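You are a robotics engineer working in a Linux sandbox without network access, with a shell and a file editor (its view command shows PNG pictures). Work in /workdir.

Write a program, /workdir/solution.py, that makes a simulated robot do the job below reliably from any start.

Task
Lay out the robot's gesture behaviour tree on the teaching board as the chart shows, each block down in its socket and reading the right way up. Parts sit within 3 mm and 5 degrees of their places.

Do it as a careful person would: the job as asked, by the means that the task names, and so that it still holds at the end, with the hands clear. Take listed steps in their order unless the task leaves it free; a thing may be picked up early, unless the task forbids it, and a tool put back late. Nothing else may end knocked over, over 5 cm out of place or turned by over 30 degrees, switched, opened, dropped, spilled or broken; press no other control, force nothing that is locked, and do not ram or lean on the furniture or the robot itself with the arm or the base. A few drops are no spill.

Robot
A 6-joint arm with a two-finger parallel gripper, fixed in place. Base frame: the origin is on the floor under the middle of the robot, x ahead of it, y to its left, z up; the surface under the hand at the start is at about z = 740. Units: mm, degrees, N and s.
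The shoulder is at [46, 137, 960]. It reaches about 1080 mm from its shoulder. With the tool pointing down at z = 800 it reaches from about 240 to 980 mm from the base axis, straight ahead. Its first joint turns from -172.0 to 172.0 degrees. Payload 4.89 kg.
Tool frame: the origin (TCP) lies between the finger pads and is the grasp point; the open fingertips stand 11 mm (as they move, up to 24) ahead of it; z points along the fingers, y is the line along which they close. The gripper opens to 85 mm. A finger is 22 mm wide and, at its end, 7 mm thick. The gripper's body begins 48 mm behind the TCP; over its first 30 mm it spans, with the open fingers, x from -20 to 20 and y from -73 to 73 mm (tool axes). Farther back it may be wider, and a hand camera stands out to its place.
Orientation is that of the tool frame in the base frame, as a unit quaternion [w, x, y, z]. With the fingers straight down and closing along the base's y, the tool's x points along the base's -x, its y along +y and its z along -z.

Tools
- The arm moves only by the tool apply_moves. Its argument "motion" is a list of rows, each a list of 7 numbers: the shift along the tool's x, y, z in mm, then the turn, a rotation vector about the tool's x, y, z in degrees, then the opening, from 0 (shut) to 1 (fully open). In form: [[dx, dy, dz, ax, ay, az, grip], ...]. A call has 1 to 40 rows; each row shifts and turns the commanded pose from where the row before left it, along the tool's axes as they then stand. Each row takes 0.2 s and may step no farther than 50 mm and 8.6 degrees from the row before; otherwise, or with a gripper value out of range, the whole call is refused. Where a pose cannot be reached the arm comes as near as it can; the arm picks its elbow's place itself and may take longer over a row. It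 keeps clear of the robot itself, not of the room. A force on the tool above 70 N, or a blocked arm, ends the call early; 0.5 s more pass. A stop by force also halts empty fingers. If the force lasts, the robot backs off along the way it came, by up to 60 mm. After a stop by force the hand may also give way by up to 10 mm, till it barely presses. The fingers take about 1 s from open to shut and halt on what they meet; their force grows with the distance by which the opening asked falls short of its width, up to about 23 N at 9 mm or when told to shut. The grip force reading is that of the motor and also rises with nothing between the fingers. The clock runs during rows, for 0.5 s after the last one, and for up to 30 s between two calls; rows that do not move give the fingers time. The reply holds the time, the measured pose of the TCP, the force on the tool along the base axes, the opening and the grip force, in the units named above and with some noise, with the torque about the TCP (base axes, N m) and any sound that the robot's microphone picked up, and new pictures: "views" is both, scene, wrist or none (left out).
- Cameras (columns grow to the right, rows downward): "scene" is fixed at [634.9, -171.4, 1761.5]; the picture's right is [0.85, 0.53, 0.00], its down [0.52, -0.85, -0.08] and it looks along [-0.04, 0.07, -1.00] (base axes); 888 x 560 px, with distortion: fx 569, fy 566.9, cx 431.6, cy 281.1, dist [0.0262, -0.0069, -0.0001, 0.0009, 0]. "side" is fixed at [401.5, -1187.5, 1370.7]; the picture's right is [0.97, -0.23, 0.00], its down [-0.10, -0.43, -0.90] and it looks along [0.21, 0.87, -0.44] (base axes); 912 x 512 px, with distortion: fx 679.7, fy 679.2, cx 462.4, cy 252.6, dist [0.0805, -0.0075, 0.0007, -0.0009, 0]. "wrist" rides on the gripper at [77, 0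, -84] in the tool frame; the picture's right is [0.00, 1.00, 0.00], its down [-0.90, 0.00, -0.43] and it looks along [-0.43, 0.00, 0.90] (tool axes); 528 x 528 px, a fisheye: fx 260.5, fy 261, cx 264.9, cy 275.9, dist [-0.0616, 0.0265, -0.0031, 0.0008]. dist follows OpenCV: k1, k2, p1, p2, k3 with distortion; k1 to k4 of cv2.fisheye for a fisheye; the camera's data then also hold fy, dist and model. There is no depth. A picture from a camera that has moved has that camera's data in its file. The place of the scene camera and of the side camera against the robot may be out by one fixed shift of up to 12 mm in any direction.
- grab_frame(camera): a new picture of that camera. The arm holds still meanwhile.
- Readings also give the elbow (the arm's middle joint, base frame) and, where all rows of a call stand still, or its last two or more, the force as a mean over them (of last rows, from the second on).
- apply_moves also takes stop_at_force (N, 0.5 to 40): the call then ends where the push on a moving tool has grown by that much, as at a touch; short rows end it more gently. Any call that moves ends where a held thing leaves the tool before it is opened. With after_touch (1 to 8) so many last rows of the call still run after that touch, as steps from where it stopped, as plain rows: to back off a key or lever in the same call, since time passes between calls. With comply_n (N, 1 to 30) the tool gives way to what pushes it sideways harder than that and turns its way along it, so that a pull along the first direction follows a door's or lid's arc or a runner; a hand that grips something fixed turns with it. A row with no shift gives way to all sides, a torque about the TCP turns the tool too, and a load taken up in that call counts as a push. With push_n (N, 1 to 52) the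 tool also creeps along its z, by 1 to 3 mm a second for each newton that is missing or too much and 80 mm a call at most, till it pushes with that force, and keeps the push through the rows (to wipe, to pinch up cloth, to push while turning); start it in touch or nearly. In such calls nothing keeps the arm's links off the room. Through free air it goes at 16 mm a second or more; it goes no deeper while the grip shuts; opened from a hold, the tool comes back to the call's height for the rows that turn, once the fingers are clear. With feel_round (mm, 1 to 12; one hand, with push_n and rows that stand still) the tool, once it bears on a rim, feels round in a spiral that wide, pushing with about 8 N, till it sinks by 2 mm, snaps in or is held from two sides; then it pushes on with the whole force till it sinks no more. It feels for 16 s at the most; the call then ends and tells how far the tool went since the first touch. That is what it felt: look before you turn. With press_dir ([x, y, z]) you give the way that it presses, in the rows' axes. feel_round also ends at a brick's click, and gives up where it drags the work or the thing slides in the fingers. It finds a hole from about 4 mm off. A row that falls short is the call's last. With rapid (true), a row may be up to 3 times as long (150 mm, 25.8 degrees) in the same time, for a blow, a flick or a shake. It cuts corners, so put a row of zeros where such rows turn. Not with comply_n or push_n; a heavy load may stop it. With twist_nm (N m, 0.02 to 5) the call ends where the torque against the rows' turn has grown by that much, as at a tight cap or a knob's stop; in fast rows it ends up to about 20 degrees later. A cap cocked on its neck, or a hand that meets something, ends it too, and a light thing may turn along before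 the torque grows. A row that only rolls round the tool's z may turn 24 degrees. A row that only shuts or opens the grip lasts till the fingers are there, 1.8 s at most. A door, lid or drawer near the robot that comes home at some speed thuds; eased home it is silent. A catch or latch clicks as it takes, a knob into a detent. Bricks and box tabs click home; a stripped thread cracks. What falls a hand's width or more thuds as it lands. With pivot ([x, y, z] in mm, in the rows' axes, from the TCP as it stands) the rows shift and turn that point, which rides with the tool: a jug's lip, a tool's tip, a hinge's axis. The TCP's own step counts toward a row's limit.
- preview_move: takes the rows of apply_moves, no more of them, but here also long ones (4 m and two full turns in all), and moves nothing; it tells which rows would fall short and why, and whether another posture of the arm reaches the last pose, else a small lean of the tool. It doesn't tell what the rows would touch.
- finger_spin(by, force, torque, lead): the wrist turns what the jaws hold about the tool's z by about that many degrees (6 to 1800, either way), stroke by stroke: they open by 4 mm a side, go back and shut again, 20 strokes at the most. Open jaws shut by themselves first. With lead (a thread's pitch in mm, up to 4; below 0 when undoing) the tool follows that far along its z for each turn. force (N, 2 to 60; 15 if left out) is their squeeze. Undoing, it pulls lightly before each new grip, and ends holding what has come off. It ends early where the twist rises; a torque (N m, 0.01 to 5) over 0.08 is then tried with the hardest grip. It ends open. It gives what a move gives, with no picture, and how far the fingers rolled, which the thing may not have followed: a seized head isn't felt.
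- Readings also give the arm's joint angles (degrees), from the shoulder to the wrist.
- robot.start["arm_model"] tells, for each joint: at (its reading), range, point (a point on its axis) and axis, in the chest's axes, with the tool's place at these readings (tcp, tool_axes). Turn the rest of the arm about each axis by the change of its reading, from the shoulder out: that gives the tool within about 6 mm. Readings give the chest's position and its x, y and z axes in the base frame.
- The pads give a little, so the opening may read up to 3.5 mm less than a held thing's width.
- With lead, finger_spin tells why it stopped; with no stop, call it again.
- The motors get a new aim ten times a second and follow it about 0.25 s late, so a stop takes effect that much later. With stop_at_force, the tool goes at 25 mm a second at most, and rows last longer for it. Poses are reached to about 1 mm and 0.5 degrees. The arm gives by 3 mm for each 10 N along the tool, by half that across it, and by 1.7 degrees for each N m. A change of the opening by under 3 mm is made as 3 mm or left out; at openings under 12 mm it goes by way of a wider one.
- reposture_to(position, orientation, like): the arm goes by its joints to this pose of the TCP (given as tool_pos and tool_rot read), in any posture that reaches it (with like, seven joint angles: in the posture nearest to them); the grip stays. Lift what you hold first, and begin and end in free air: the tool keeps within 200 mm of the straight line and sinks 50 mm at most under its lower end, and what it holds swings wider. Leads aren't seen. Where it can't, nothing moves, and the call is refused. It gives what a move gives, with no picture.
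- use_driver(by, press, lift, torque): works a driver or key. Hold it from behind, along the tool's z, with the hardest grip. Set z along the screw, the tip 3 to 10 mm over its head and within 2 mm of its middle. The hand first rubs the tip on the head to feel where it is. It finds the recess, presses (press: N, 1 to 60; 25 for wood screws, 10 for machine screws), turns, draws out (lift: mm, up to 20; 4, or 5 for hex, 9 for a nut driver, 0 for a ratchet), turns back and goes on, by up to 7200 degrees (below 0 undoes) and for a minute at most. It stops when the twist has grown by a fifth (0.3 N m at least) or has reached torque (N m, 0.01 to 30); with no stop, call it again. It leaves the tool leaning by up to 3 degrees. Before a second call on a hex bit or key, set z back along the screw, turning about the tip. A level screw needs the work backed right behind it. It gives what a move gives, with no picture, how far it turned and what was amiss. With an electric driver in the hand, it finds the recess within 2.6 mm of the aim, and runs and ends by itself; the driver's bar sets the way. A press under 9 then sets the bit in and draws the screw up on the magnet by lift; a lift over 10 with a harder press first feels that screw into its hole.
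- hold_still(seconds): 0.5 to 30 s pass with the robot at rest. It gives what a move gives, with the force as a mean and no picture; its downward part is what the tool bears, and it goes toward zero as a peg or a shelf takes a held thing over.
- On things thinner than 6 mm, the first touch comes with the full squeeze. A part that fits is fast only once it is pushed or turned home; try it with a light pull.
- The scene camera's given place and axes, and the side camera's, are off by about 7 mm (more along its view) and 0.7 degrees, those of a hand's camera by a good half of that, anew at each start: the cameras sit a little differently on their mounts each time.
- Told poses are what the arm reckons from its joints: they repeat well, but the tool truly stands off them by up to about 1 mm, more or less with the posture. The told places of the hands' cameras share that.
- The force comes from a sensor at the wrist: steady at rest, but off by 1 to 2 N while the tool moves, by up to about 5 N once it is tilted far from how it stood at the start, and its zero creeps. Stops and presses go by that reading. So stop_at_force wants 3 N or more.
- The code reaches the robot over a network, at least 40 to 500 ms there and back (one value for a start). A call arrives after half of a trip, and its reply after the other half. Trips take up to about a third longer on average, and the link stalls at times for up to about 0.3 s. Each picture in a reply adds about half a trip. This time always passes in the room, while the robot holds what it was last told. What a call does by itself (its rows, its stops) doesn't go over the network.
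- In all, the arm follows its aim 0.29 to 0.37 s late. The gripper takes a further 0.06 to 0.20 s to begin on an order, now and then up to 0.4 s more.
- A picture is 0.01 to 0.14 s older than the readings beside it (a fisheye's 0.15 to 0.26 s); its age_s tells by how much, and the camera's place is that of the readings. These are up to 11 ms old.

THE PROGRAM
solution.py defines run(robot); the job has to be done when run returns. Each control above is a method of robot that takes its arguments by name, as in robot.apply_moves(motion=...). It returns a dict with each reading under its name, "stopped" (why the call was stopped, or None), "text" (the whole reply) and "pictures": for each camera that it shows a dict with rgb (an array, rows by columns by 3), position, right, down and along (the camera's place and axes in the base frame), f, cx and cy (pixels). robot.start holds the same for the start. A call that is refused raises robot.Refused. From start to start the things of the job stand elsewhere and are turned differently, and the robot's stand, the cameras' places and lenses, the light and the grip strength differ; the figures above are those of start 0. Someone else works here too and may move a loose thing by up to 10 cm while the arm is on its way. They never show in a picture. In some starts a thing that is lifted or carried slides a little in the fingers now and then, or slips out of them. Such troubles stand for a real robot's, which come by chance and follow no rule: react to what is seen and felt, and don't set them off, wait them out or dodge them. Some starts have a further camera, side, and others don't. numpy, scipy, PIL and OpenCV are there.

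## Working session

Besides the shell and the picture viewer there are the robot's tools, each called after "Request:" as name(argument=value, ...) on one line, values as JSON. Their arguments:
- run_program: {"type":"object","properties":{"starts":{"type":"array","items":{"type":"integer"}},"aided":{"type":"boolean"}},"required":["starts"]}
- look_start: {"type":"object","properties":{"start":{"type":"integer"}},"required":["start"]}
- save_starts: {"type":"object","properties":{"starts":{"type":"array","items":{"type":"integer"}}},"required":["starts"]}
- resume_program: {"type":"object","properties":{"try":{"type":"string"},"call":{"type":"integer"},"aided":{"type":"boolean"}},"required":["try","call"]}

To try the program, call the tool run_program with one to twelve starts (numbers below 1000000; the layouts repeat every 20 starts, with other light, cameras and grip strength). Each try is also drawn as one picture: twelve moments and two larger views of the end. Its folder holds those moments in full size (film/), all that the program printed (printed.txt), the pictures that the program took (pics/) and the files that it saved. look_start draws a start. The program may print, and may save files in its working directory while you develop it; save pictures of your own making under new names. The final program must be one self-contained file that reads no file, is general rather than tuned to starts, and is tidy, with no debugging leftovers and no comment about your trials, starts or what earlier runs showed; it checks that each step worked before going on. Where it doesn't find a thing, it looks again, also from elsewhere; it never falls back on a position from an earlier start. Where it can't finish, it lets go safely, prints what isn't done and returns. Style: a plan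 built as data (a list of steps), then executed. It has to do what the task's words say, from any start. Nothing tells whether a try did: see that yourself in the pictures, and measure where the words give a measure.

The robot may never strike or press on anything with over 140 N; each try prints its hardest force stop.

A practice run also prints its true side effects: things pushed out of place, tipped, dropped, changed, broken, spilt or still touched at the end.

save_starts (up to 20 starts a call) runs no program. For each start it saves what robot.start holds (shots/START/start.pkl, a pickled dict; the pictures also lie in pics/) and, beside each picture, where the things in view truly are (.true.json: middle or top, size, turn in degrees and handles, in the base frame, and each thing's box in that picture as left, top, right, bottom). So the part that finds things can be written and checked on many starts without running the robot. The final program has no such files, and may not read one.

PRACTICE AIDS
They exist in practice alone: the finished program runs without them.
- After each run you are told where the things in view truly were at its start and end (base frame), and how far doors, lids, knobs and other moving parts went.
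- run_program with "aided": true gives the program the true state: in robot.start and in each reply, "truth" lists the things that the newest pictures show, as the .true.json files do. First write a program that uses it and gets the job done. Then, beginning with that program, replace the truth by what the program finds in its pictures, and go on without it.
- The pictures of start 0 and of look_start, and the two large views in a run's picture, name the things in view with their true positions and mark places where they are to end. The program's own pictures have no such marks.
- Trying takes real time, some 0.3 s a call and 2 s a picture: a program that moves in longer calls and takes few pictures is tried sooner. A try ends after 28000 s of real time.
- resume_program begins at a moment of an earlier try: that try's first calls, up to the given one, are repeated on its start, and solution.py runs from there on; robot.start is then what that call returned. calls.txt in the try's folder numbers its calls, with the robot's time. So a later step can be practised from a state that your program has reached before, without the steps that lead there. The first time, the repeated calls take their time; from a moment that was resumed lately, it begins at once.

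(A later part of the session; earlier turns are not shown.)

View /workdir/v/a.png

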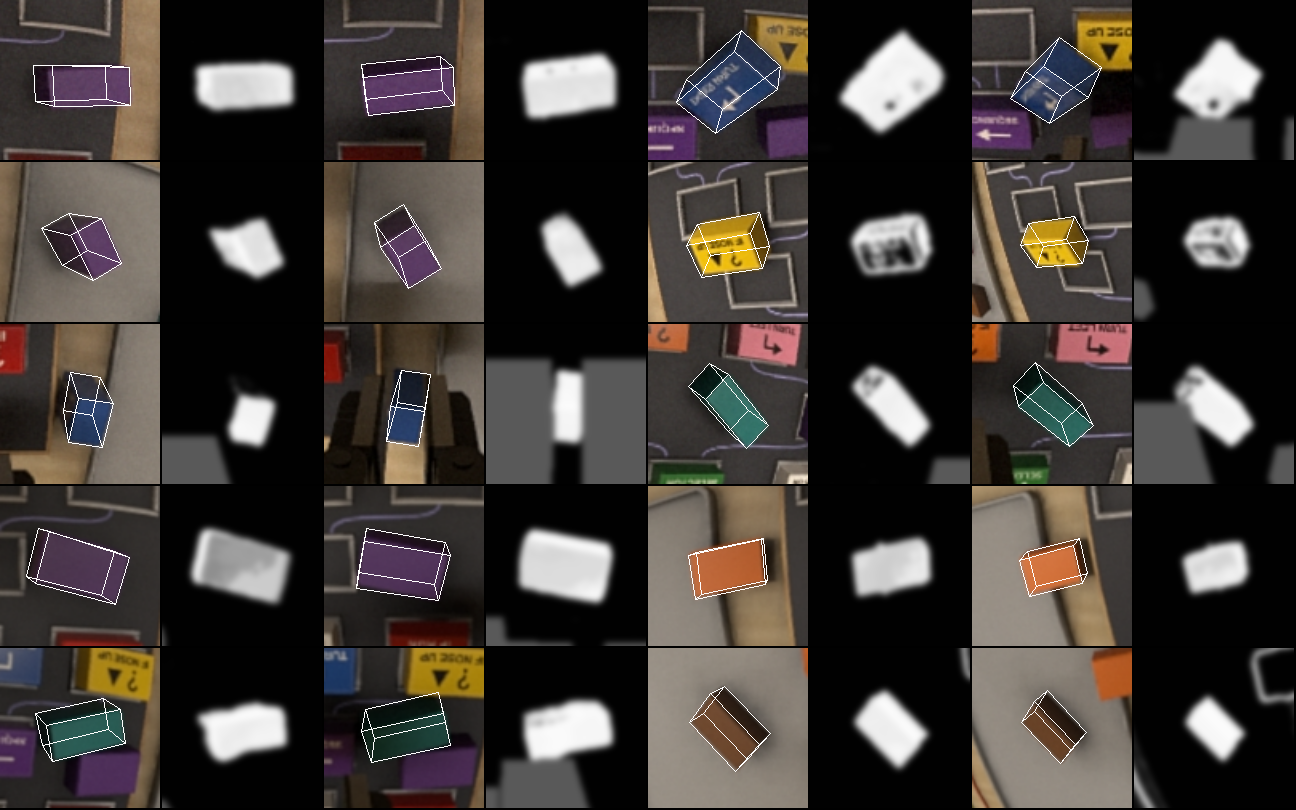

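```bash
cd /workdir && ls && cat mk.sh && wc -l src/* && cat src/10_head.py src/20_geom.py
```

```text
cal.pkl
dev.py
drops.pkl
final.py
lib.py
mk.sh
pics
rows.pkl
runs
shots
solution.py
src
start0
sub.py
t1.py
t10.py
t11.py
t12.py
t13.py
t14.py
t15.py
t16.py
t17.py
t18.py
t19.py
t2.py
t20.py
t21.py
t22.py
t23.py
t3.py
t4.py
t5.py
t6.py
t7.py
t8.py
t9.py
v
x0.npy
#!/bin/bash
cd /workdir
cat src/[1-8][05]_*.py > final.py
cat final.py src/devwrap.py > lib.py
if [ "$1" = final ]; then cp final.py solution.py; else cat lib.py $1 > solution.py </dev/null; fi
python -c "import solution"
   75 src/10_head.py
  195 src/20_geom.py
   79 src/30_board.py
   45 src/40_chart.py
  162 src/45_label.py
  105 src/50_shape.py
   97 src/60_arm.py
  375 src/70_job.py
   45 src/80_plan.py
    7 src/cfg1.py
   76 src/devwrap.py
   25 src/inject.py
   15 src/rec.py
   91 src/x1.py
 1392 total
"""Lay out the gesture behaviour tree on the teaching board as the chart shows.

The hand camera does the measuring. The board's sockets calibrate it, the chart tells
which label belongs in which socket, and each block is measured on the table, again in
the fingers, and once more in its socket. Units: mm, degrees, N.

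Frames are 4 x 4 matrices. A board, chart or block frame has x in the reading direction,
y toward the top of the print and z out of the printed face.
"""
import itertools
import math
from dataclasses import dataclass
from typing import Callable

import cv2
import numpy as np
from scipy.ndimage import gaussian_filter
from scipy.optimize import least_squares
from scipy.spatial.transform import Rotation

# The teaching kit. The board's frame lies at its middle, level with the sockets' rims.
SOCKETS = np.array([(-40, 90), (-140, 45), (-70, 45), (20, 45), (-80, 0), (90, 0),
                    (-145, -45), (-80, -45), (-15, -45), (55, -45), (120, -45),
                    (80, -90), (145, -90)], float)
SOCKET_HALF = np.array([21.0, 13.0])
RIM_WIDTH = 2.1
RIM_HEIGHT = 5.0
BOARD_HALF = np.array([180.0, 113.0])
BOARD_FACE_HALF = np.array([177.0, 110.0])
BOARD_HEIGHT = 19.0
BLOCK_HALF = np.array([20.0, 12.0, 9.0])
BLOCK_CORNERS = BLOCK_HALF * list(itertools.product((-1, 1), repeat=3))
LABEL_HALF = np.array([18.0, 10.5])

# The chart shows the sockets' layout enlarged, with a card like a label at each socket.
CHART_ZOOM = np.array([1.127, 1.142, 1.0])
CARD_HALF = np.array([28.4, 17.3, 0.0])
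CARD_ZOOM = 1.475
CHART_LEAN = 60.0
SHEET_SIDE, SHEET_TOP = 210.0, 166.0

# The robot.
TABLE_Z = 740.0
FULL_OPENING = 85.0
CAMERA_IN_TOOL = np.array([77.0, 0.0, -84.0])
TOOL_DOWN = np.diag([-1.0, 1.0, -1.0])
HAND_CORNERS = [(x, side * y, z) for side in (-1, 1) for x, y, z in (
    (-12, 0, 32), (12, 0, 32), (-12, 45, 20), (12, 45, 20), (-20, 73, -30), (20, 73, -30), (105, 25, -60))]
WRIST_RANGE = 115.0
TOUCH_FORCE = 5.0

# Heights above the table: of the empty hand, and of the underside of a carried block.
TRAVEL_HEIGHT = 85.0
CARRY_HEIGHT = 44.0

# Heights at which an upturned label may lie: in a tray, on the board, on another block.
LABEL_HEIGHTS = (21.0, 35.0, 50.0)

# Where to look from. Lookouts are in the base frame, reading spots in the chart's,
# the rest in the board's; a stance is a position, then heading and pitch.
LOOKOUTS = [(620, y, 1000) for y in (-100, 150, -350)]
CALIBRATION_STANCES = [(0, 30, 170), (-60, 0, 100, 70), (-70, 60, 60), (70, 30, 60),
                       (60, 0, 100, -70), (0, 30, 130, 0, 25)]
READING_SPOTS = [(-90, -10), (-120, 70), (-20, 90), (100, -10), (-160, 30), (20, 30)]
SEARCH_SPOTS = [(-300, 0), (300, 0), (300, 70), (-300, 70), (0, 0), (-200, -70), (200, -70),
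                (0, -190), (-300, -170), (300, -170), (-430, 30), (430, 30), (0, 70)]
SEARCH_OFFSETS = np.array([(0, 0), (-60, -50), (60, -50), (0, 60)])
EXAMINING_OFFSETS = [(-68, 45, 0), (-68, -45, 0), (-90, 0, 0)]
INSPECTION_SPOTS = [(-70, 20), (70, -30), (0, 60), (-70, -60)]


class Trouble(Exception):
    """A step did not work; the message says what was seen or felt."""


# ---------------------------------------------------------------- geometry

def turn(vector):
    return Rotation.from_rotvec(vector, degrees=True).as_matrix()


def frame(position=(0, 0, 0), rotation=np.eye(3)):
    matrix = np.eye(4)
    matrix[:3, :3], matrix[:3, 3] = rotation, position
    return matrix


def level_frame(x, y, z, yaw):
    return frame((x, y, z), turn([0, 0, yaw]))


def nudge(step):
    """The frame of a shift (first three numbers) and a rotation vector (last three)."""
    return frame(step[:3], turn(step[3:]))


def inverse(pose):
    return np.linalg.inv(pose)


def carry(pose, points):
    return np.asarray(points, float) @ pose[:3, :3].T + pose[:3, 3]


def yaw_of(pose):
    return math.degrees(math.atan2(pose[1, 0], pose[0, 0]))


def tilt_of(pose):
    return math.degrees(math.acos(np.clip(pose[2, 2], -1, 1)))


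def wrapped(angle):
    return (angle + 180) % 360 - 180


def unit(vectors):
    return vectors / (np.linalg.norm(vectors, axis=-1, keepdims=True) + 1e-9)


def grid(half, scale):
    """Points on a frame's x-y plane, laid out like the pixels of an upright picture."""
    columns, rows = (2 * int(round(h * scale)) + 1 for h in half[:2])
    x, y = np.meshgrid(np.arange(columns) - columns // 2, rows // 2 - np.arange(rows))
    return np.dstack([x / scale, y / scale, np.zeros(x.shape)])


def box_between(pose, low, high):
    """A box, as (frame of its middle, half sizes), from two corners in a frame."""
    low, high = np.array(low, float), np.array(high, float)
    return pose @ frame((low + high) / 2), np.abs(high - low) / 2


def hidden_by(boxes, eye, points):
    """Which points have one of the boxes between them and the eye."""
    hidden = np.zeros(points.shape[:-1], bool)
    for pose, half in boxes:
        to_box = inverse(pose)
        start = carry(to_box, eye)
        ray = carry(to_box, points) - start + 1e-9
        a, b = (-half - start) / ray, (half - start) / ray
        enter, leave = np.minimum(a, b).max(-1), np.maximum(a, b).min(-1)
        hidden |= (enter < leave) & (enter < 1) & (leave > 0)
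    return hidden


# ---------------------------------------------------------------- pictures

def tool_pose(reading):
    w, x, y, z = reading["tool_rot"]
    return frame(reading["tool_pos"], Rotation.from_quat([x, y, z, w]).as_matrix())


class View:
    """One picture, with its camera's pose corrected by the calibrated mounting error."""

    def __init__(self, reading, camera="wrist", mount=np.zeros(6)):
        self.lens = reading["pictures"][camera]
        self.rgb = np.asarray(self.lens["rgb"], np.float32)
        axes = np.array([self.lens[k] for k in ("right", "down", "along")], float).T
        self.told = frame(self.lens["position"], Rotation.from_matrix(axes).as_matrix())
        self.pose = self.told @ nudge(mount)
        self.tool = tool_pose(reading)
        self.hand = []
        if camera == "wrist":
            gap = reading["width"] / 2 - 1
            self.hand = [box_between(self.tool, (-14, side * gap, -60), (14, side * (gap + 22), 25))
                         for side in (-1, 1)]
            self.hand += [box_between(self.tool, (-22, side * (gap + 4), -60), (22, side * 90, -8))
                          for side in (-1, 1)]
            self.hand.append(box_between(self.tool, (-70, -90, -160), (24, 90, -44)))

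    @property
    def eye(self):
        return self.pose[:3, 3]

    def project(self, points, pose=None):
        pose = self.pose if pose is None else pose
        x, y, z = np.moveaxis((points - pose[:3, 3]) @ pose[:3, :3], -1, 0)
        k = self.lens["dist"]
        if self.lens["model"] == "fisheye":
            radius = np.hypot(x, y) + 1e-9
            angle = np.arctan2(radius, z)
            gain = angle * np.polyval([k[3], k[2], k[1], k[0], 1], angle ** 2) / radius
            u, v = x * gain, y * gain
        else:
            a, b = x / np.maximum(z, 1), y / np.maximum(z, 1)
            r2 = np.minimum(a * a + b * b, 2)
            gain = np.polyval([k[4], k[1], k[0], 1], r2)
            u = a * gain + 2 * k[2] * a * b + k[3] * (r2 + 2 * a * a)
            v = b * gain + 2 * k[3] * a * b + k[2] * (r2 + 2 * b * b)
        return np.stack([self.lens["f"] * u + self.lens["cx"],
                         self.lens["fy"] * v + self.lens["cy"]], -1)

    def sees(self, points, boxes=()):
        """Which points are in the picture and hidden neither by the hand nor by the boxes."""
        pixels = self.project(points)
        size = np.array(self.rgb.shape[1::-1])
        inside = ((pixels > 3) & (pixels < size - 4)).all(-1)
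        if self.lens["model"] == "fisheye":
            centre = [self.lens["cx"], self.lens["cy"]]
            inside &= np.linalg.norm(pixels - centre, axis=-1) < 0.48 * size.min()
        return inside & ~hidden_by([*self.hand, *boxes], self.eye, points)

    def at_pixels(self, pixels, image=None):
        pixels = pixels.astype(np.float32)
        return cv2.remap(self.rgb if image is None else image, pixels[..., 0], pixels[..., 1],
                         cv2.INTER_CUBIC, borderMode=cv2.BORDER_REPLICATE)

    def flatten(self, pose, half, scale):
        """The picture as it lies on a frame's x-y plane, at `scale` pixels a mm."""
        return np.maximum(self.at_pixels(self.project(carry(pose, grid(half, scale)))), 0)


def grey(rgb):
    return rgb.mean(-1)


def blur(image, sigma):
    return cv2.GaussianBlur(image, (0, 0), sigma)


@dataclass
class Edges:
    """Edge points of a model (in its own frame) and where one view shows them."""
    view: View
    points: np.ndarray
    pixels: np.ndarray
    normals: np.ndarray
    sought: int

    def misfit(self, pose, camera=None):
        shown = self.view.project(carry(pose, self.points), camera)
        return ((shown - self.pixels) * self.normals).sum(-1)


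def find_edges(view, pose, points, along, outward, reach, strength):
    """Search across model edges, `reach` pixels each way, for the strongest step.

    `strength` rates the colours just inside and just outside; under 1 is no edge.
    """
    if not len(points):
        return Edges(view, points, np.zeros((0, 2)), np.zeros((0, 2)), 0)
    pixels = view.project(carry(pose, points))
    tangents = view.project(carry(pose, points + along)) - pixels
    normals = unit(tangents[:, ::-1] * [1, -1])
    outside = view.project(carry(pose, points + outward)) - pixels
    normals *= np.sign((normals * outside).sum(-1, keepdims=True))
    offsets = np.arange(-reach - 0.75, reach + 0.76, 0.25)
    lines = pixels[:, None] + offsets[:, None] * normals[:, None]
    profile = np.mean([view.at_pixels(lines + t * tangents[:, None]) for t in range(-2, 3)], 0)
    rating = strength(profile[:, :-4], profile[:, 4:])
    best = rating[:, 1:-1].argmax(1) + 1
    before, peak, after = (rating[np.arange(len(best)), best + i] for i in (-1, 0, 1))
    found = (peak > 1) & (peak >= before) & (peak >= after)
    shift = offsets[best + 2] + 0.125 * (before - after) / (before - 2 * peak + after - 1e-6)
    pixels = pixels + shift[:, None] * normals
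    return Edges(view, points[found], pixels[found], normals[found], len(points))


def solve(misfit, count, scale=0.5):
    return least_squares(misfit, np.zeros(count), loss="cauchy", f_scale=scale, max_nfev=25).x


def share_fitting(edges, pose):
    """The share of the sought edge points that lie within a pixel of the model."""
    close = sum((np.abs(e.misfit(pose)) < 1).sum() for e in edges)
    return close / max(1, sum(e.sought for e in edges))
```

```bash
cd /workdir && cat src/60_arm.py src/80_plan.py
```

```text
# ---------------------------------------------------------------- the arm

def tool_at(position, heading=0.0, pitch=0.0):
    """The hand pointing down. At heading 0 its camera looks ahead; pitch swings the fingers ahead."""
    return frame(position, turn([0, 0, heading]) @ turn([0, -pitch, 0]) @ TOOL_DOWN)


def heading_of(tool):
    return yaw_of(tool @ frame(rotation=TOOL_DOWN))


def raised(pose, height):
    return frame((0, 0, height)) @ pose


def at_height(pose, z):
    return raised(pose, z - pose[2, 3])


class Arm:
    """Moves in the base frame. `aim` is the pose that the hand holds, less its scatter."""

    def __init__(self, robot):
        self.robot = robot
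        self.reading = robot.start
        self.aim = self.pose
        self.opening = FULL_OPENING
        self.mount = np.zeros(6)

    @property
    def pose(self):
        return tool_pose(self.reading)

    @property
    def view(self):
        return View(self.reading, mount=self.mount)

    def still(self, count):
        return [[0.0] * 6 + [self.opening / FULL_OPENING]] * count

    def rows_through(self, poses, stride):
        """Straight lines with a pause at each corner. The wrist never turns through its back."""
        rows, here = [], self.aim
        for pose in poses:
            shift = pose[:3, 3] - here[:3, 3]
            twist = Rotation.from_matrix(here[:3, :3].T @ pose[:3, :3]).as_rotvec(degrees=True)
            if abs(heading_of(pose) - heading_of(here)) > 180:
                twist *= 1 - 360 / np.linalg.norm(twist)
            length = max(np.linalg.norm(shift) / stride, np.linalg.norm(twist) / 8)
            count = math.ceil(length)
            for i in range(count):
                axes = here[:3, :3] @ turn(twist * i / count)
                rows.append([*map(float, shift @ axes / count), *map(float, twist / count),
                             self.opening / FULL_OPENING])
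            rows += self.still(int(length > 0.2))
            here = pose
        return rows

    def apply(self, rows, views="none", **options):
        """Run the rows. Returns why the arm was stopped, or None."""
        for first in range(0, len(rows), 40):
            try:
                self.reading = self.robot.apply_moves(
                    motion=rows[first:first + 40], views=views if first + 40 >= len(rows) else "none", **options)
            except self.robot.Refused as refusal:
                raise Trouble(f"a move was refused: {refusal}") from refusal
            self.aim = self.pose
            if self.reading["stopped"]:
                break
        return self.reading["stopped"]

    def move(self, *poses, stride=40.0, views="none"):
        """Go through the poses in free air and come to rest."""
        stopped = self.apply(self.rows_through(poses, stride) + self.still(1), views)
        if stopped:
            raise Trouble(stopped)
        miss = self.pose[:3, 3] - poses[-1][:3, 3]
        if np.linalg.norm(miss) > 8:
            raise Trouble("the arm did not reach its goal")
        if np.linalg.norm(miss) < 1.5:
            self.aim = frame(-0.7 * miss) @ self.pose

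    def look(self, *poses):
        """Go through the poses and take a picture with the hand camera."""
        self.move(*poses, views="wrist")
        return self.view

    def feel(self, pose, stride=5.0):
        """Go slowly toward a pose, up to a light touch. Returns how far short the hand stayed."""
        self.apply(self.rows_through([pose], stride) + self.still(1), stop_at_force=TOUCH_FORCE)
        return float(np.linalg.norm(self.pose[:3, 3] - pose[:3, 3]))

    def set_opening(self, opening, views="none"):
        self.opening = opening
        self.apply(self.still(2), views)


# ---------------------------------------------------------------- the plan

@dataclass
class Step:
    name: str
    action: Callable
    arguments: tuple = ()
    tries: int = 2
    vital: bool = False


PREPARE = [Step("find the board", Job.find_board, vital=True),
           Step("calibrate the camera", Job.calibrate_camera, tries=3, vital=True),
           Step("read the chart", Job.read_chart, tries=3, vital=True),
           Step("find the blocks", Job.take_stock, tries=1)]
FILL = [Step(f"fill socket {i + 1}", Job.fill, (i,), tries=8) for i in range(len(SOCKETS))]
INSPECT = [Step("look the board over", Job.inspect)]

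# A second and third round of filling do nothing unless a socket was found wanting.
PLAN = PREPARE + FILL + INSPECT + FILL + INSPECT + FILL + [Step("withdraw the hand", Job.withdraw)]


def carry_out(job, step):
    """Try a step till it works or its tries are used up. Returns whether it worked."""
    for _ in range(step.tries):
        try:
            step.action(job, *step.arguments)
            return True
        except Trouble as trouble:
            print(f"{step.name}: {trouble}")
        try:
            job.free_hand()
        except Trouble as trouble:
            print(f"clearing the hand: {trouble}")
    return False


def run(robot):
    job = Job(robot)
    for step in PLAN:
        if not carry_out(job, step) and step.vital:
            print(f"Not done: could not {step.name}, so no block has been laid.")
            return
    unfilled = [i + 1 for i in range(len(SOCKETS)) if not job.is_filled(i)]
    print(f"Not done: sockets {unfilled} lack their blocks." if unfilled else "All blocks are in their sockets.")
```

```bash
cd /workdir && cat src/70_job.py
```

```text
# ---------------------------------------------------------------- the job

def seat(index):
    """The frame, on the board, of a block that is down in a socket."""
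    return frame((*SOCKETS[index], BLOCK_HALF[2] - RIM_HEIGHT))


def gap_between(a, b):
    return float(np.linalg.norm(a[:2, 3] - b[:2, 3]))


def gap_in_view(view, a, b):
    """How far apart the labels of two blocks appear, whatever their heights."""
    first, second = ((block @ TOP_FACE)[:3, 3] - view.eye for block in (a, b))
    return float(np.linalg.norm(np.cross(first, unit(second))))


def underside(block):
    return carry(block, BLOCK_CORNERS)[:, 2].min()


def grasp_on(block, axis, heading, pitch=0.0):
    """The hand's pose with the fingertips just past the middle of a block."""
    tips_ahead = 24 - 13 * (2 * BLOCK_HALF[axis] / FULL_OPENING) ** 1.6
    return tool_at(block[:3, 3], heading, pitch) @ frame((0, 0, 1 - tips_ahead))


def squared_in_fingers(tool, block, axis):
    """A block's frame in the tool's, once the fingers have shut on it along one of its axes."""
    grip = inverse(tool) @ block
    squaring = np.cross(grip[:3, axis], [0, np.sign(grip[1, axis]), 0])
    return frame(grip[:3, 3] * (1, 0, 1), turn(np.degrees(squaring)) @ grip[:3, :3])


@dataclass
class Hold:
    """A block in the fingers: its frame in the tool's, the width gripped, its label as gripped."""
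    block: Block
    grip: np.ndarray
    width: float
    label: Label


class Job:
    """What is known of the table, and the steps that the plan is made of."""

    def __init__(self, robot):
        self.arm = Arm(robot)
        self.first_views = [View(robot.start, camera) for camera in ("wrist", "scene")]
        self.board = self.chart = self.hold = self.last_seen = None
        self.cards, self.blocks, self.balked_axes = [], [], []

    # ------------------------------------------------------------ getting about

    @property
    def table(self):
        return self.board[2, 3] - BOARD_HEIGHT

    def over_board(self, u, v, height, heading=0.0, pitch=0.0):
        return tool_at(carry(self.board, (u, v, height)), yaw_of(self.board) + 90 + heading, pitch)

    def near_chart(self, tool):
        if self.chart is None:
            return False
        x, y, z = carry(inverse(self.chart) @ tool, HAND_CORNERS).T
        return ((np.abs(x) < SHEET_SIDE + 20) & (y < SHEET_TOP + 20) & (z < 10)).any()

    def route(self, goal):
        """The way to a pose: up, across and down, all of it clear of the chart."""
        here = self.arm.pose
        while self.near_chart(goal):
            goal = raised(goal, 5)
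        z = max(here[2, 3], goal[2, 3])
        ends = [np.append(pose[:2, 3], heading_of(pose)) for pose in (here, goal)]
        while any(self.near_chart(tool_at((x, y, z), heading)) for x, y, heading in np.linspace(*ends, 20)):
            z += 5
        return at_height(here, z), at_height(goal, z), goal

    def look_from(self, pose):
        return self.arm.look(*self.route(pose))

    # ------------------------------------------------------------ board and chart

    def find_board(self):
        """Spot the board, and make sure of it from straight above."""
        lookouts = (self.look_from(tool_at(spot)) for spot in LOOKOUTS)
        views = itertools.chain([self.first_views], ([view] for view in lookouts))
        self.first_views = []
        for group in filter(None, views):
            likeness, board = max((spot_board(view, TABLE_Z) for view in group), key=lambda hit: hit[0])
            if likeness < 0.33:
                continue
            view = self.look_from(tool_at(carry(board, (0, 30, 170))))
            board, share = fit_board(view, spot_board(view, TABLE_Z)[1], (4, 3, 2))
            if share > 0.5:
                return self.shift_board(board)
        raise Trouble("the board is nowhere to be seen")

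    def shift_board(self, board):
        """Note where the board lies now; the blocks in its sockets go with it."""
        self.board = board if self.board is None else at_height(board, self.board[2, 3])
        for block in self.blocks:
            if block.socket is not None:
                block.pose = self.board @ seat(block.socket)

    def track_board(self, view):
        """The board lies loose, so it is measured anew in each picture that relies on it."""
        boxes = [(block.pose, BLOCK_HALF + 1) for block in self.blocks]
        board, share = fit_board(view, self.board, (6, 3, 2), boxes, trust=np.array([0.3, 0.3, 3, 0.5]))
        if share < 0.6:
            self.find_board()
            raise Trouble("the board was not where it had been")
        self.shift_board(board)

    def calibrate_camera(self):
        views = [self.look_from(self.over_board(*stance)) for stance in CALIBRATION_STANCES]
        mount, board, share = calibrate(views, self.board)
        if share < 0.75:
            self.find_board()
            raise Trouble("the pictures of the board do not agree")
        self.arm.mount, self.board = mount, board

    def read_chart(self):
        """Find the chart and read the card for each socket; like cards become one."""
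        for u in (0, -90, 90):
            views = [self.arm.look(self.over_board(u, 90, 200, 0, 54))]
            chart, share = fit_chart(views, spot_chart(views[0], self.board)[1], (7, 5, 3, 2))
            if share > 0.75:
                break
        else:
            raise Trouble("the chart is nowhere to be seen")
        for x, y in READING_SPOTS:
            stance = tool_at(carry(chart, (x, y, 190)), yaw_of(chart) + 90, 35)
            views.append(self.arm.look(stance @ frame(-CAMERA_IN_TOOL)))
            chart, share = fit_chart(views, chart, (4, 3, 2))
            cards = read_cards(views, chart)
            if len(views) > 4 and all(cards):
                break
        self.arm.move(self.over_board(0, 30, 170))
        if share < 0.75 or not all(cards):
            raise Trouble("the chart could not be read")
        self.chart = chart
        self.cards = [next(first for first in cards if first.likeness(card) > ALIKE) for card in cards]

    # ------------------------------------------------------------ finding blocks

    def note_blocks(self, view, cards, middle, reach):
        """Bring the list of blocks up to date from a picture. Returns those that it shows."""
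        shown = []
        for seen in spot_blocks(view, cards, middle, reach):
            same = [block for block in self.blocks if block.card is seen.card
                    and gap_in_view(view, block.pose, seen.pose) < (16 if block.socket is None else 5)]
            block = min(same, key=lambda block: gap_in_view(view, block.pose, seen.pose), default=seen)
            if block is seen:
                self.blocks.append(block)
            elif block.socket is None:
                block.pose = seen.pose
            shown.append(block)
        return shown

    def unaccounted(self, cards):
        return [card for card in dict.fromkeys(cards)
                if sum(block.card is card for block in self.blocks) < self.cards.count(card)]

    def search(self, cards, heights=LABEL_HEIGHTS):
        """Look round till all blocks with these cards are known, first where one went astray."""
        spots = list(SEARCH_SPOTS)
        if self.last_seen is not None:
            spots[:0] = carry(inverse(self.board), self.last_seen)[:2] + SEARCH_OFFSETS
        for u, v in spots:
            if not self.unaccounted(cards):
                break
            view = self.look_from(self.over_board(u, v + 60, 110))
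            for height in heights:
                if self.unaccounted(cards):
                    middle = at_height(self.board @ frame((u, v, 0)), self.table + height)
                    self.note_blocks(view, self.unaccounted(cards), middle, 170)
        self.last_seen = None

    def take_stock(self):
        self.search(self.cards, LABEL_HEIGHTS[:1])
        if self.unaccounted(self.cards):
            raise Trouble("not all blocks have been found")

    def forget(self, block):
        self.blocks.remove(block)
        self.last_seen = block.pose[:3, 3]

    def examine(self, block):
        """Measure a block in two close pictures, and note the socket if it fills one."""
        def above():
            return at_height(grasp_on(block.pose, *self.choose_grasp(block)), self.table + TRAVEL_HEIGHT)

        for offset in EXAMINING_OFFSETS:
            views = [self.look_from(above() @ frame(offset))]
            if block in self.note_blocks(views[0], [block.card], frame((block.pose @ TOP_FACE)[:3, 3]), 110):
                break
        else:
            self.forget(block)
            raise Trouble("the block is no longer where it was")
        views.append(self.look_from(above()))
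        pose = triangulate_label(views, block.pose, block.card)
        if min(block.card.likeness_at(view, pose) for view in views) < 0.55:
            self.forget(block)
            raise Trouble("the two pictures of the block do not agree")
        block.pose = pose
        if (np.abs(carry(inverse(self.board), pose[:3, 3])[:2]) < BOARD_HALF).all():
            self.track_board(views[0])
        block.socket = next((i for i, card in enumerate(self.cards)
                             if card is block.card and self.is_seated(pose, i)), None)

    def is_seated(self, pose, index):
        off = inverse(self.board @ seat(index)) @ pose
        return (np.linalg.norm(off[:2, 3]) < 2.5 and abs(off[2, 3]) < 1.6
                and abs(yaw_of(off)) < 4 and tilt_of(off) < 4)

    # ------------------------------------------------------------ handling blocks

    def choose_grasp(self, block):
        """The axis to shut along and the hand's heading: by the ends and upright if there is room."""
        obstacles = [(other.pose, BLOCK_HALF) for other in self.blocks if other is not block]
        obstacles.append(box_between(self.board, (*-BOARD_HALF, -BOARD_HEIGHT), (*BOARD_HALF, -RIM_HEIGHT)))
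        options = []
        for axis, side in itertools.product(range(3), (90, -90)):
            x, y, slope = block.pose[:3, axis]
            heading = wrapped(math.degrees(math.atan2(y, x)) + side)
            if abs(heading) > WRIST_RANGE or abs(slope) > 0.75:
                continue
            tips = [(along, finger * (BLOCK_HALF[axis] + out), 0) for along, out, finger
                    in itertools.product((-12, 0, 12), (2, 10, 18), (-1, 1))]
            tips = carry(tool_at(block.pose[:3, 3], heading), tips)
            cramped = hidden_by(obstacles, block.pose[:3, 3] + (0, 0, 5000), tips).mean()
            cost = 0.3 * axis + 0.1 * (side < 0) + 3 * abs(slope) + 6 * cramped + self.balked_axes.count(axis)
            options.append((cost, axis, heading))
        return min(options)[1:]

    def pick(self, block, axis, heading, pitch=0.0):
        """Take a block and lift it clear of the others."""
        width, grasp = 2 * BLOCK_HALF[axis], grasp_on(block.pose, axis, heading, pitch)
        self.arm.opening = width + 16
        self.arm.move(*self.route(at_height(grasp, max(self.table + TRAVEL_HEIGHT, grasp[2, 3] + 35))))
        if self.arm.feel(grasp) > 5:
            self.balked_axes.append(axis)
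            raise Trouble("a finger met something on the way down")
        self.arm.set_opening(0, views="wrist")
        grip = squared_in_fingers(self.arm.pose, block.pose, axis)
        self.hold = Hold(block, grip, width, Label.on_block(self.arm.view, self.arm.pose @ grip, block.card.white))
        if not self.still_holding():
            self.balked_axes.append(axis)
            raise Trouble(f"the fingers shut to {self.arm.reading['width']:.0f} mm, not {width:.0f}")
        self.balked_axes = []
        self.arm.move(self.carrying(self.arm.pose), stride=20)

    def still_holding(self):
        return self.hold is not None and abs(self.arm.reading["width"] - self.hold.width) < 3.5

    def carrying(self, tool):
        """A pose of the hand, brought to the height at which the held block clears the others."""
        return raised(tool, self.table + CARRY_HEIGHT - underside(tool @ self.hold.grip))

    def release(self):
        """Open the fingers a little and draw them up."""
        if self.hold:
            self.hold.block.pose = self.arm.pose @ self.hold.grip
        if self.arm.opening == 0:
            self.arm.set_opening(min(FULL_OPENING, self.arm.reading["width"] + 12))
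        self.hold = None
        z = max(self.table + TRAVEL_HEIGHT, self.arm.pose[2, 3])
        self.arm.move(at_height(self.arm.pose, z), stride=25)

    def park(self):
        """Set the held block down on the free table, as nearly upright as the wrist allows."""
        spots = [self.board @ frame((u, -BOARD_HALF[1] - 75, 0)) for u in (0, -70, 70, -140, 140)]
        others = [block.pose for block in self.blocks if block is not self.hold.block]
        spot = max(spots, key=lambda spot: min([90] + [gap_between(spot, pose) for pose in others]))
        heading = wrapped(yaw_of(self.board) - yaw_of(tool_at((0, 0, 0)) @ self.hold.grip))
        tool = self.carrying(tool_at(spot[:3, 3], np.clip(heading, -100, 100)))
        self.arm.move(*self.route(tool))
        self.arm.feel(raised(tool, -CARRY_HEIGHT - 4), stride=3)
        self.release()

    def aim(self, index):
        """Hover over a socket; measure it and the held block. Returns the pose that seats the block."""
        hold = self.hold
        view = self.look_from(self.carrying(self.board @ seat(index) @ inverse(hold.grip)))
        if not self.still_holding():
            raise Trouble("the block has slipped out")
        hold.block.pose = follow_slide(view, hold.grip, hold.label)
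        if hold.label.likeness_at(view, hold.block.pose) < ALIKE:
            raise Trouble("the block has turned in the fingers")
        hold.grip = squared_in_fingers(view.tool, hold.block.pose, 0)
        self.track_board(view)
        return self.board @ seat(index) @ inverse(hold.grip)

    def fits_socket(self):
        """Whether the held block can go into a socket with the hand upright and facing the chart."""
        tool = self.board @ inverse(self.hold.grip)
        facing = wrapped(heading_of(tool) - yaw_of(self.board) - 90)
        return (tilt_of(tool) > 172 and abs(facing) < 20 and self.hold.grip[2, 3] > 16.5
                and self.hold.label.likeness(self.hold.block.card) > 0.25)

    def insert(self, index):
        """Lower the held block into a socket and let go once it is felt to be down."""
        for _ in range(3):
            place = self.aim(index)
            if not self.fits_socket():
                break
            self.arm.move(raised(place, RIM_HEIGHT + 5), stride=15)
            if all(self.arm.feel(raised(place, -1), stride) > 2.5 for stride in (3, 2)):
                self.arm.apply(self.arm.still(3), push_n=8, feel_round=3)
            if not self.still_holding():
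                raise Trouble("the block has slipped out")
            if self.arm.pose[2, 3] < place[2, 3] + 2.5:
                return self.release()
        raise Trouble("the block does not go down into the socket")

    def free_hand(self):
        """After trouble: set down whatever is held and get the fingers clear."""
        try:
            if self.hold and self.arm.reading["width"] > 10:
                self.arm.move(self.carrying(self.arm.pose), stride=20)
                self.park()
        except Trouble as trouble:
            print(f"setting the block down: {trouble}")
        if self.hold and self.arm.reading["width"] <= 10:
            self.hold.block.pose = self.arm.pose @ self.hold.grip
            self.forget(self.hold.block)
        if self.board is not None:
            self.release()

    # ------------------------------------------------------------ sockets

    def is_filled(self, index):
        return any(block.socket == index for block in self.blocks)

    def fill(self, index):
        """Bring the right block into a socket, unless it is there."""
        if self.is_filled(index):
            return
        card, socket = self.cards[index], self.board @ seat(index)
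        self.search([card])
        loose = [block for block in self.blocks if block.card is card and block.socket is None]
        if not loose:
            raise Trouble("no block with this label is to be seen")
        block = min(loose, key=lambda block: gap_between(block.pose, socket))
        self.examine(block)
        if block.socket is None:
            self.pick(block, *self.choose_grasp(block))
            if not self.fits_socket():
                raise Trouble("the block has to be set down and gripped anew")
            self.insert(index)
            self.examine(block)
        if not self.is_filled(index):
            raise Trouble("the block is not down in this socket")

    def inspect(self):
        """Look the board over; a socket whose block is not seen in place counts as unfilled."""
        doubtful = [block for block in self.blocks if block.socket is not None]
        for u, v in INSPECTION_SPOTS:
            if not doubtful:
                break
            view = self.look_from(self.over_board(u, v + 60, 110))
            self.track_board(view)
            for block in list(doubtful):
                pose = align_label([view], block.pose, block.card, LEVEL)
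                if block.card.likeness_at(view, pose) > ALIKE and self.is_seated(pose, block.socket):
                    doubtful.remove(block)
        for block in doubtful:
            block.socket = None

    def withdraw(self):
        self.arm.opening = FULL_OPENING
        self.arm.move(*self.route(self.over_board(0, -100, 220)))
```

```bash
cd /workdir && cat src/45_label.py src/50_shape.py
```

```text
# ---------------------------------------------------------------- labels

TOP_FACE = frame((0, 0, BLOCK_HALF[2]))
FINE = 2.0
SYMBOL, WORDS = np.s_[2:25, 2:-2], np.s_[25:-2, 2:-2]
ALIKE = 0.68

# How far a block's frame may be off along and about its own axes.
LEVEL = (5, 5, 0.01, 0.01, 0.01, 10)
LEVEL_ANY_HEIGHT = (5, 5, 5, 0.01, 0.01, 10)
ANY_WAY = (5, 5, 5, 10, 10, 10)
IN_FINGERS = (0.3, 0.5, 4, 0.7, 0.3, 0.3)


def print_of(rgb, scale, softness=0.4):
    """The pattern of ink in a flattened picture, freed of shadow, glare and colour."""
    shade = np.sqrt(grey(rgb))
    detail = blur(shade, softness * scale) - blur(shade, 2.2 * softness * scale)
    return detail / np.sqrt(blur(detail ** 2, 3 * scale) + 0.2 * np.mean(detail ** 2) + 1e-5)


def tint_of(rgb):
    """Colour without brightness: the logarithms of the channels, less their mean."""
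    logs = np.log(rgb + 8)
    return logs - logs.mean(-1, keepdims=True)


class Label:
    """An upright picture of a label, from the chart or from a block, and the tint of white."""

    def __init__(self, rgb, white):
        self.rgb, self.white = rgb, white
        self.print = print_of(rgb, FINE, 0.7)
        self.tint = np.median(tint_of(rgb), (0, 1)) - white

    @classmethod
    def on_block(cls, view, block, white):
        return cls(view.flatten(block @ TOP_FACE, LABEL_HALF, FINE), white)

    def colour_gap(self, tint):
        """How far tints lie from this one, allowing for glare, which makes a colour paler."""
        depth = np.clip(tint @ self.tint / (self.tint @ self.tint + 1e-6), 0.4, 1.2)
        return np.linalg.norm(tint - depth[..., None] * self.tint, axis=-1)

    def likeness(self, other):
        """Near 1 for the same print and colour, the same way up."""
        symbol, words = (np.corrcoef(self.print[part].ravel(), other.print[part].ravel())[0, 1]
                         for part in (SYMBOL, WORDS))
        return float(min(symbol, (symbol + words) / 2) - np.clip(self.colour_gap(other.tint) - 0.2, 0, 0.15))

    def likeness_at(self, view, block):
        return self.likeness(Label.on_block(view, block, self.white))


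def read_cards(views, chart):
    """The label that the chart shows for each socket; None where no view shows the card."""
    cards = []
    for socket in SOCKETS:
        card = chart @ frame(CHART_ZOOM * np.append(socket, 0)) @ np.diag([CARD_ZOOM, CARD_ZOOM, 1, 1])
        clear = [v for v in views if v.sees(carry(card, grid(BLOCK_HALF, 0.5))).all()]
        if not clear:
            cards.append(None)
            continue
        nearness = [np.linalg.norm(v.eye - card[:3, 3]) ** -6 for v in clear]
        rgb = np.average([v.flatten(card, LABEL_HALF, FINE) for v in clear], 0, nearness)
        paper = clear[0].flatten(card @ frame((0, BLOCK_HALF[1] + 3, 0)), (BLOCK_HALF[0], 1), 1)
        cards.append(Label(rgb.astype(np.float32), np.median(tint_of(paper), (0, 1))))
    return cards


def align_label(views, block, label, slack, softnesses=(1.4, 0.8, 0.4, 0.4)):
    """Move a block's frame till its label lies on the print that the views show.

    `slack` is how far the frame is likely to be off; clear evidence takes it farther.
    """
    spots = grid(LABEL_HALF, FINE)
    weight = (np.clip(LABEL_HALF - np.abs(spots[..., :2]), 0, 1.5) / 1.5).prod(-1).ravel()
    motions = [np.broadcast_to(axis, spots.shape) for axis in np.eye(3)]
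    motions += [np.cross(np.radians(axis), spots) for axis in np.eye(3)]
    first, step = block @ TOP_FACE, np.zeros(6)
    for softness in softnesses:
        wanted = print_of(label.rgb, FINE, softness)
        down, right = np.gradient(wanted, 1 / FINE)
        slopes = []
        for view in views:
            ray = spots - carry(inverse(first @ nudge(step)), view.eye)
            flows = [motion - ray * motion[..., 2:] / ray[..., 2:] for motion in motions]
            slopes.append(np.array([(right * f[..., 0] - down * f[..., 1]).ravel() for f in flows]))
        for _ in range(4):
            stiffness = 1 / (np.square(slack) + step ** 2 / 4)
            normal, pull = np.diag(stiffness), -stiffness * step
            for view, slope in zip(views, slopes):
                shown = print_of(view.flatten(first @ nudge(step), LABEL_HALF, FINE), FINE, softness)
                normal = normal + (slope * weight) @ slope.T
                pull = pull - slope @ (weight * (shown - wanted).ravel())
            step = step + np.clip(np.linalg.solve(normal, pull), -4, 4)
    return first @ nudge(step) @ inverse(TOP_FACE)


def triangulate_label(views, block, label):
    """A block's frame from two views, given how the first one shows it."""
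    ray = unit(views[0].eye - (block @ TOP_FACE)[:3, 3])
    block = max((frame(ray * rise) @ block for rise in range(-16, 27, 2)),
                key=lambda pose: label.likeness_at(views[1], pose))
    block = align_label(views, block, label, ANY_WAY)
    if tilt_of(block) > 6:
        return block
    level = level_frame(*(block @ TOP_FACE)[:3, 3], yaw_of(block)) @ inverse(TOP_FACE)
    return align_label(views, level, label, LEVEL_ANY_HEIGHT, (0.4, 0.4))


def follow_slide(view, grip, label):
    """A held block's frame, allowing for a slide in the fingers since its label was pictured."""
    block = max((view.tool @ frame((0, 0, slide)) @ grip for slide in range(-6, 11)),
                key=lambda pose: label.likeness_at(view, pose))
    return align_label([view], block, label, IN_FINGERS, (0.6, 0.4, 0.4))


@dataclass(eq=False)
class Block:
    """A block that has been seen: its card on the chart, its frame and the socket that it fills."""
    card: Label
    pose: np.ndarray
    socket: int = None


def spot_blocks(view, cards, plane, reach):
    """Find the upturned labels within `reach` of the middle of a level plane."""
    spots = carry(plane, grid((reach, reach), 1))
    flat = view.flatten(plane, (reach, reach), 1)
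    shade = np.sqrt(grey(flat))
    detail = blur(shade, 0.9) - blur(shade, 2.2)
    detail = detail / np.sqrt(blur(detail ** 2, 3) + 0.04 ** 2)
    stress = np.where(np.arange(21) < 12, 1, 0.4).astype(np.float32)[:, None]
    prints = [np.pad(stress * print_of(card.rgb, FINE, 1.0)[1::2, ::2], ((10, 10), (2, 2))) for card in cards]
    scores = np.zeros((len(cards), *detail.shape), np.float32)
    yaws = np.zeros(scores.shape)
    for yaw in range(0, 360, 10):
        spin = cv2.getRotationMatrix2D((20, 20), yaw, 1)
        patterns = [cv2.warpAffine(upright, spin, upright.shape) for upright in prints]
        energy = np.sqrt(cv2.filter2D(detail ** 2, -1, np.float32(patterns[0] != 0)) + 20)
        for pattern, best, best_yaw in zip(patterns, scores, yaws):
            score = cv2.filter2D(detail, -1, pattern / np.linalg.norm(pattern)) / energy
            best_yaw[score > best] = yaw
            np.maximum(best, score, out=best)
    tints = tint_of(np.float32(cv2.medianBlur(np.uint8(np.minimum(flat, 255)), 17)))
    for card, score in zip(cards, scores):
        score -= np.maximum(0, card.colour_gap(tints - card.white) - 0.2)
    scores *= view.sees(spots)
    blocks = []
    while scores.max() > 0.48:
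        kind, row, column = np.unravel_index(scores.argmax(), scores.shape)
        near = np.linalg.norm(spots - spots[row, column], axis=-1)
        pose = level_frame(*spots[row, column], yaw_of(plane) + yaws[kind, row, column])
        pose = align_label([view], pose @ inverse(TOP_FACE), cards[kind], LEVEL_ANY_HEIGHT, (1.4, 0.8))
        scores[kind, near < 8] = 0
        if cards[kind].likeness_at(view, pose) > ALIKE:
            blocks.append(Block(cards[kind], pose))
            scores[:, near < 20] = 0
    return blocks


# ---------------------------------------------------------------- blocks that show no label

WARM_SHADE = np.array([0.2, 0.05, -0.25])
COLOUR_BINS = (90, 72, 40)


def colour_cells(rgb):
    """Indices into a histogram over hue and brightness."""
    red, green, blue = np.moveaxis(np.log(rgb + 8), -1, 0)
    cells = [(red - blue) * 18 + 36, (2 * green - red - blue) * 12 + 36, (red + green + blue) * 3 - 16]
    return tuple(np.clip(cell, 0, size - 1).astype(int) for cell, size in zip(cells, COLOUR_BINS))


def colour_density(cells):
    counts = np.zeros(COLOUR_BINS)
    np.add.at(counts, cells, 1 / cells[0].size)
    return gaussian_filter(counts, 0.8)


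def likely_colours(card):
    """Samples of how a card's block may look: lit, paler in glare, or warmer in shade."""
    chance = np.random.default_rng(0)
    light, warmth, haze = chance.uniform((-1.6, 0, 0), (0.6, 1, 1), (30000, 3)).T[..., None]
    paint = np.log(np.median(card.rgb, (0, 1)) + 2)
    paint = paint + card.tint * chance.uniform(-0.1, 0.3, light.shape)
    rgb = np.exp(paint + light + warmth * np.clip(-light, 0, 1) * WARM_SHADE)
    rgb += np.exp(card.white) * haze ** 3 * np.where(light > -0.5, 110, 15)
    return np.minimum(rgb * chance.normal(1, 0.025, rgb.shape), 255)


class Clues:
    """What one view says of a block's colour (votes, from -1 to 1) and of edges."""

    def __init__(self, view, card, others):
        self.view = view
        cells = colour_cells(blur(view.rgb, 0.8))
        block = colour_density(colour_cells(likely_colours(card)))[cells]
        rest = 0.5 * colour_density(cells)[cells] + 1e-5
        votes = np.float32((block - rest) / (block + rest))
        alike = [(other.pose, 1.1 * BLOCK_HALF) for other in others if card.colour_gap(other.card.tint) < 0.35]
        for pose, half in view.hand[:2] + alike:
            outline = view.project(carry(pose, half * np.sign(BLOCK_CORNERS)))
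            cv2.fillConvexPoly(votes, cv2.convexHull(np.int32(outline)), -0.3)
        self.votes = blur(votes, 2)
        down, right = np.gradient(blur(np.log(view.rgb + 8), 1.3), axis=(0, 1))
        self.slopes = blur(np.dstack([grey(right ** 2), grey(2 * right * down), grey(down ** 2)]), 0.7)

    def patches(self, plane, reach):
        """The block-sized patches of the colour on a level plane, best first."""
        spots = carry(plane, grid((reach, reach), 0.5))
        flat = np.where(self.view.sees(spots), self.view.at_pixels(self.view.project(spots), self.votes), -1)
        core = blur(flat, 3)
        patch = np.minimum(core - blur(flat, 12), core + 0.5)
        peaks = (patch == cv2.dilate(patch, np.ones((15, 15)))) & (patch > 0.4)
        return list(spots[peaks][np.argsort(-patch[peaks])])

    def inside(self, middles, rotations):
        """For many poses of a block: the votes within its outline, and the outline's area."""
        steps = list(itertools.product(np.linspace(-0.75, 0.75, 4), repeat=2))
        faces = list(itertools.product(range(3), (-1, 1), steps))
        points = BLOCK_HALF * [np.insert(step, axis, side) for axis, side, step in faces]
        normals = np.array([side * np.eye(3)[axis] for axis, side, _ in faces]) * BLOCK_HALF.prod() / BLOCK_HALF / 4
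        points = middles[:, None] + points @ rotations.transpose(0, 2, 1)
        areas = np.maximum(0, (normals @ rotations.transpose(0, 2, 1) * unit(self.view.eye - points)).sum(-1))
        return (areas * self.view.at_pixels(self.view.project(points), self.votes)).sum(1), areas.sum(1)

    def along_edges(self, middles, rotations):
        """For many poses of a block: the length of its edges that show in the view, and that should."""
        edges = list(itertools.product(range(3), itertools.product((-1, 1), repeat=2), np.linspace(-0.7, 0.7, 4)))
        points = BLOCK_HALF * [np.insert(np.array(sides, float), axis, step) for axis, sides, step in edges]
        along = np.eye(3)[[axis for axis, _, _ in edges]]
        eye = ((self.view.eye - middles)[:, None] @ rotations)
        lengths = along @ BLOCK_HALF / 2 * ((eye - points) * np.sign(points) * (1 - along) > 0).any(-1)
        start, end = (self.view.project(middles[:, None] + p @ rotations.transpose(0, 2, 1))
                      for p in (points, points + along))
        x, y = np.moveaxis(unit(end - start), -1, 0)
        across = (self.view.at_pixels(start, self.slopes) * np.stack([y * y, -x * y, x * x], -1)).sum(-1)
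        lengths = lengths * np.minimum(1, np.linalg.norm(end - start, axis=-1))
        return (lengths * np.tanh(np.sqrt(np.maximum(across, 0)) / 0.06)).sum(1), lengths.sum(1)


def fit_shape(clues, place, floor):
    """The frame in which a block best fits the clues, its mean vote and its share of edges shown.

    The frame is right but for the block's symmetry: the label may be on either large face.
    """
    def merit(middles, rotations):
        return sum(clue.inside(middles, rotations)[0] + 6 * clue.along_edges(middles, rotations)[0] for clue in clues)

    chance = np.random.default_rng(0)
    middles = place + chance.normal(0, (4, 4, 9), (2000, 3))
    rotations = Rotation.from_quat(chance.normal(size=(2000, 4))).as_matrix()
    for spread in np.geomspace(1, 0.1, 14):
        middles[:, 2] = np.maximum(middles[:, 2], floor + np.abs(rotations[:, 2]) @ BLOCK_HALF)
        best = np.argsort(-merit(middles, rotations))[:50]
        found = middles[best[:1]], rotations[best[:1]]
        kept = np.repeat(best, 10)
        rolls = turn(chance.choice((0, 0, 0, 45, 90, -45), (500, 1)) * (1, 0, 0))
        middles = middles[kept] + chance.normal(0, 2.5 * spread, (500, 3))
        rotations = turn(chance.normal(0, 12 * spread, (500, 3))) @ rotations[kept] @ rolls
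    vote, area = np.sum([clue.inside(*found) for clue in clues], (0, 2))
    shown, length = np.sum([clue.along_edges(*found) for clue in clues], (0, 2))
    return frame(found[0][0], found[1][0]), vote / area, shown / length
```

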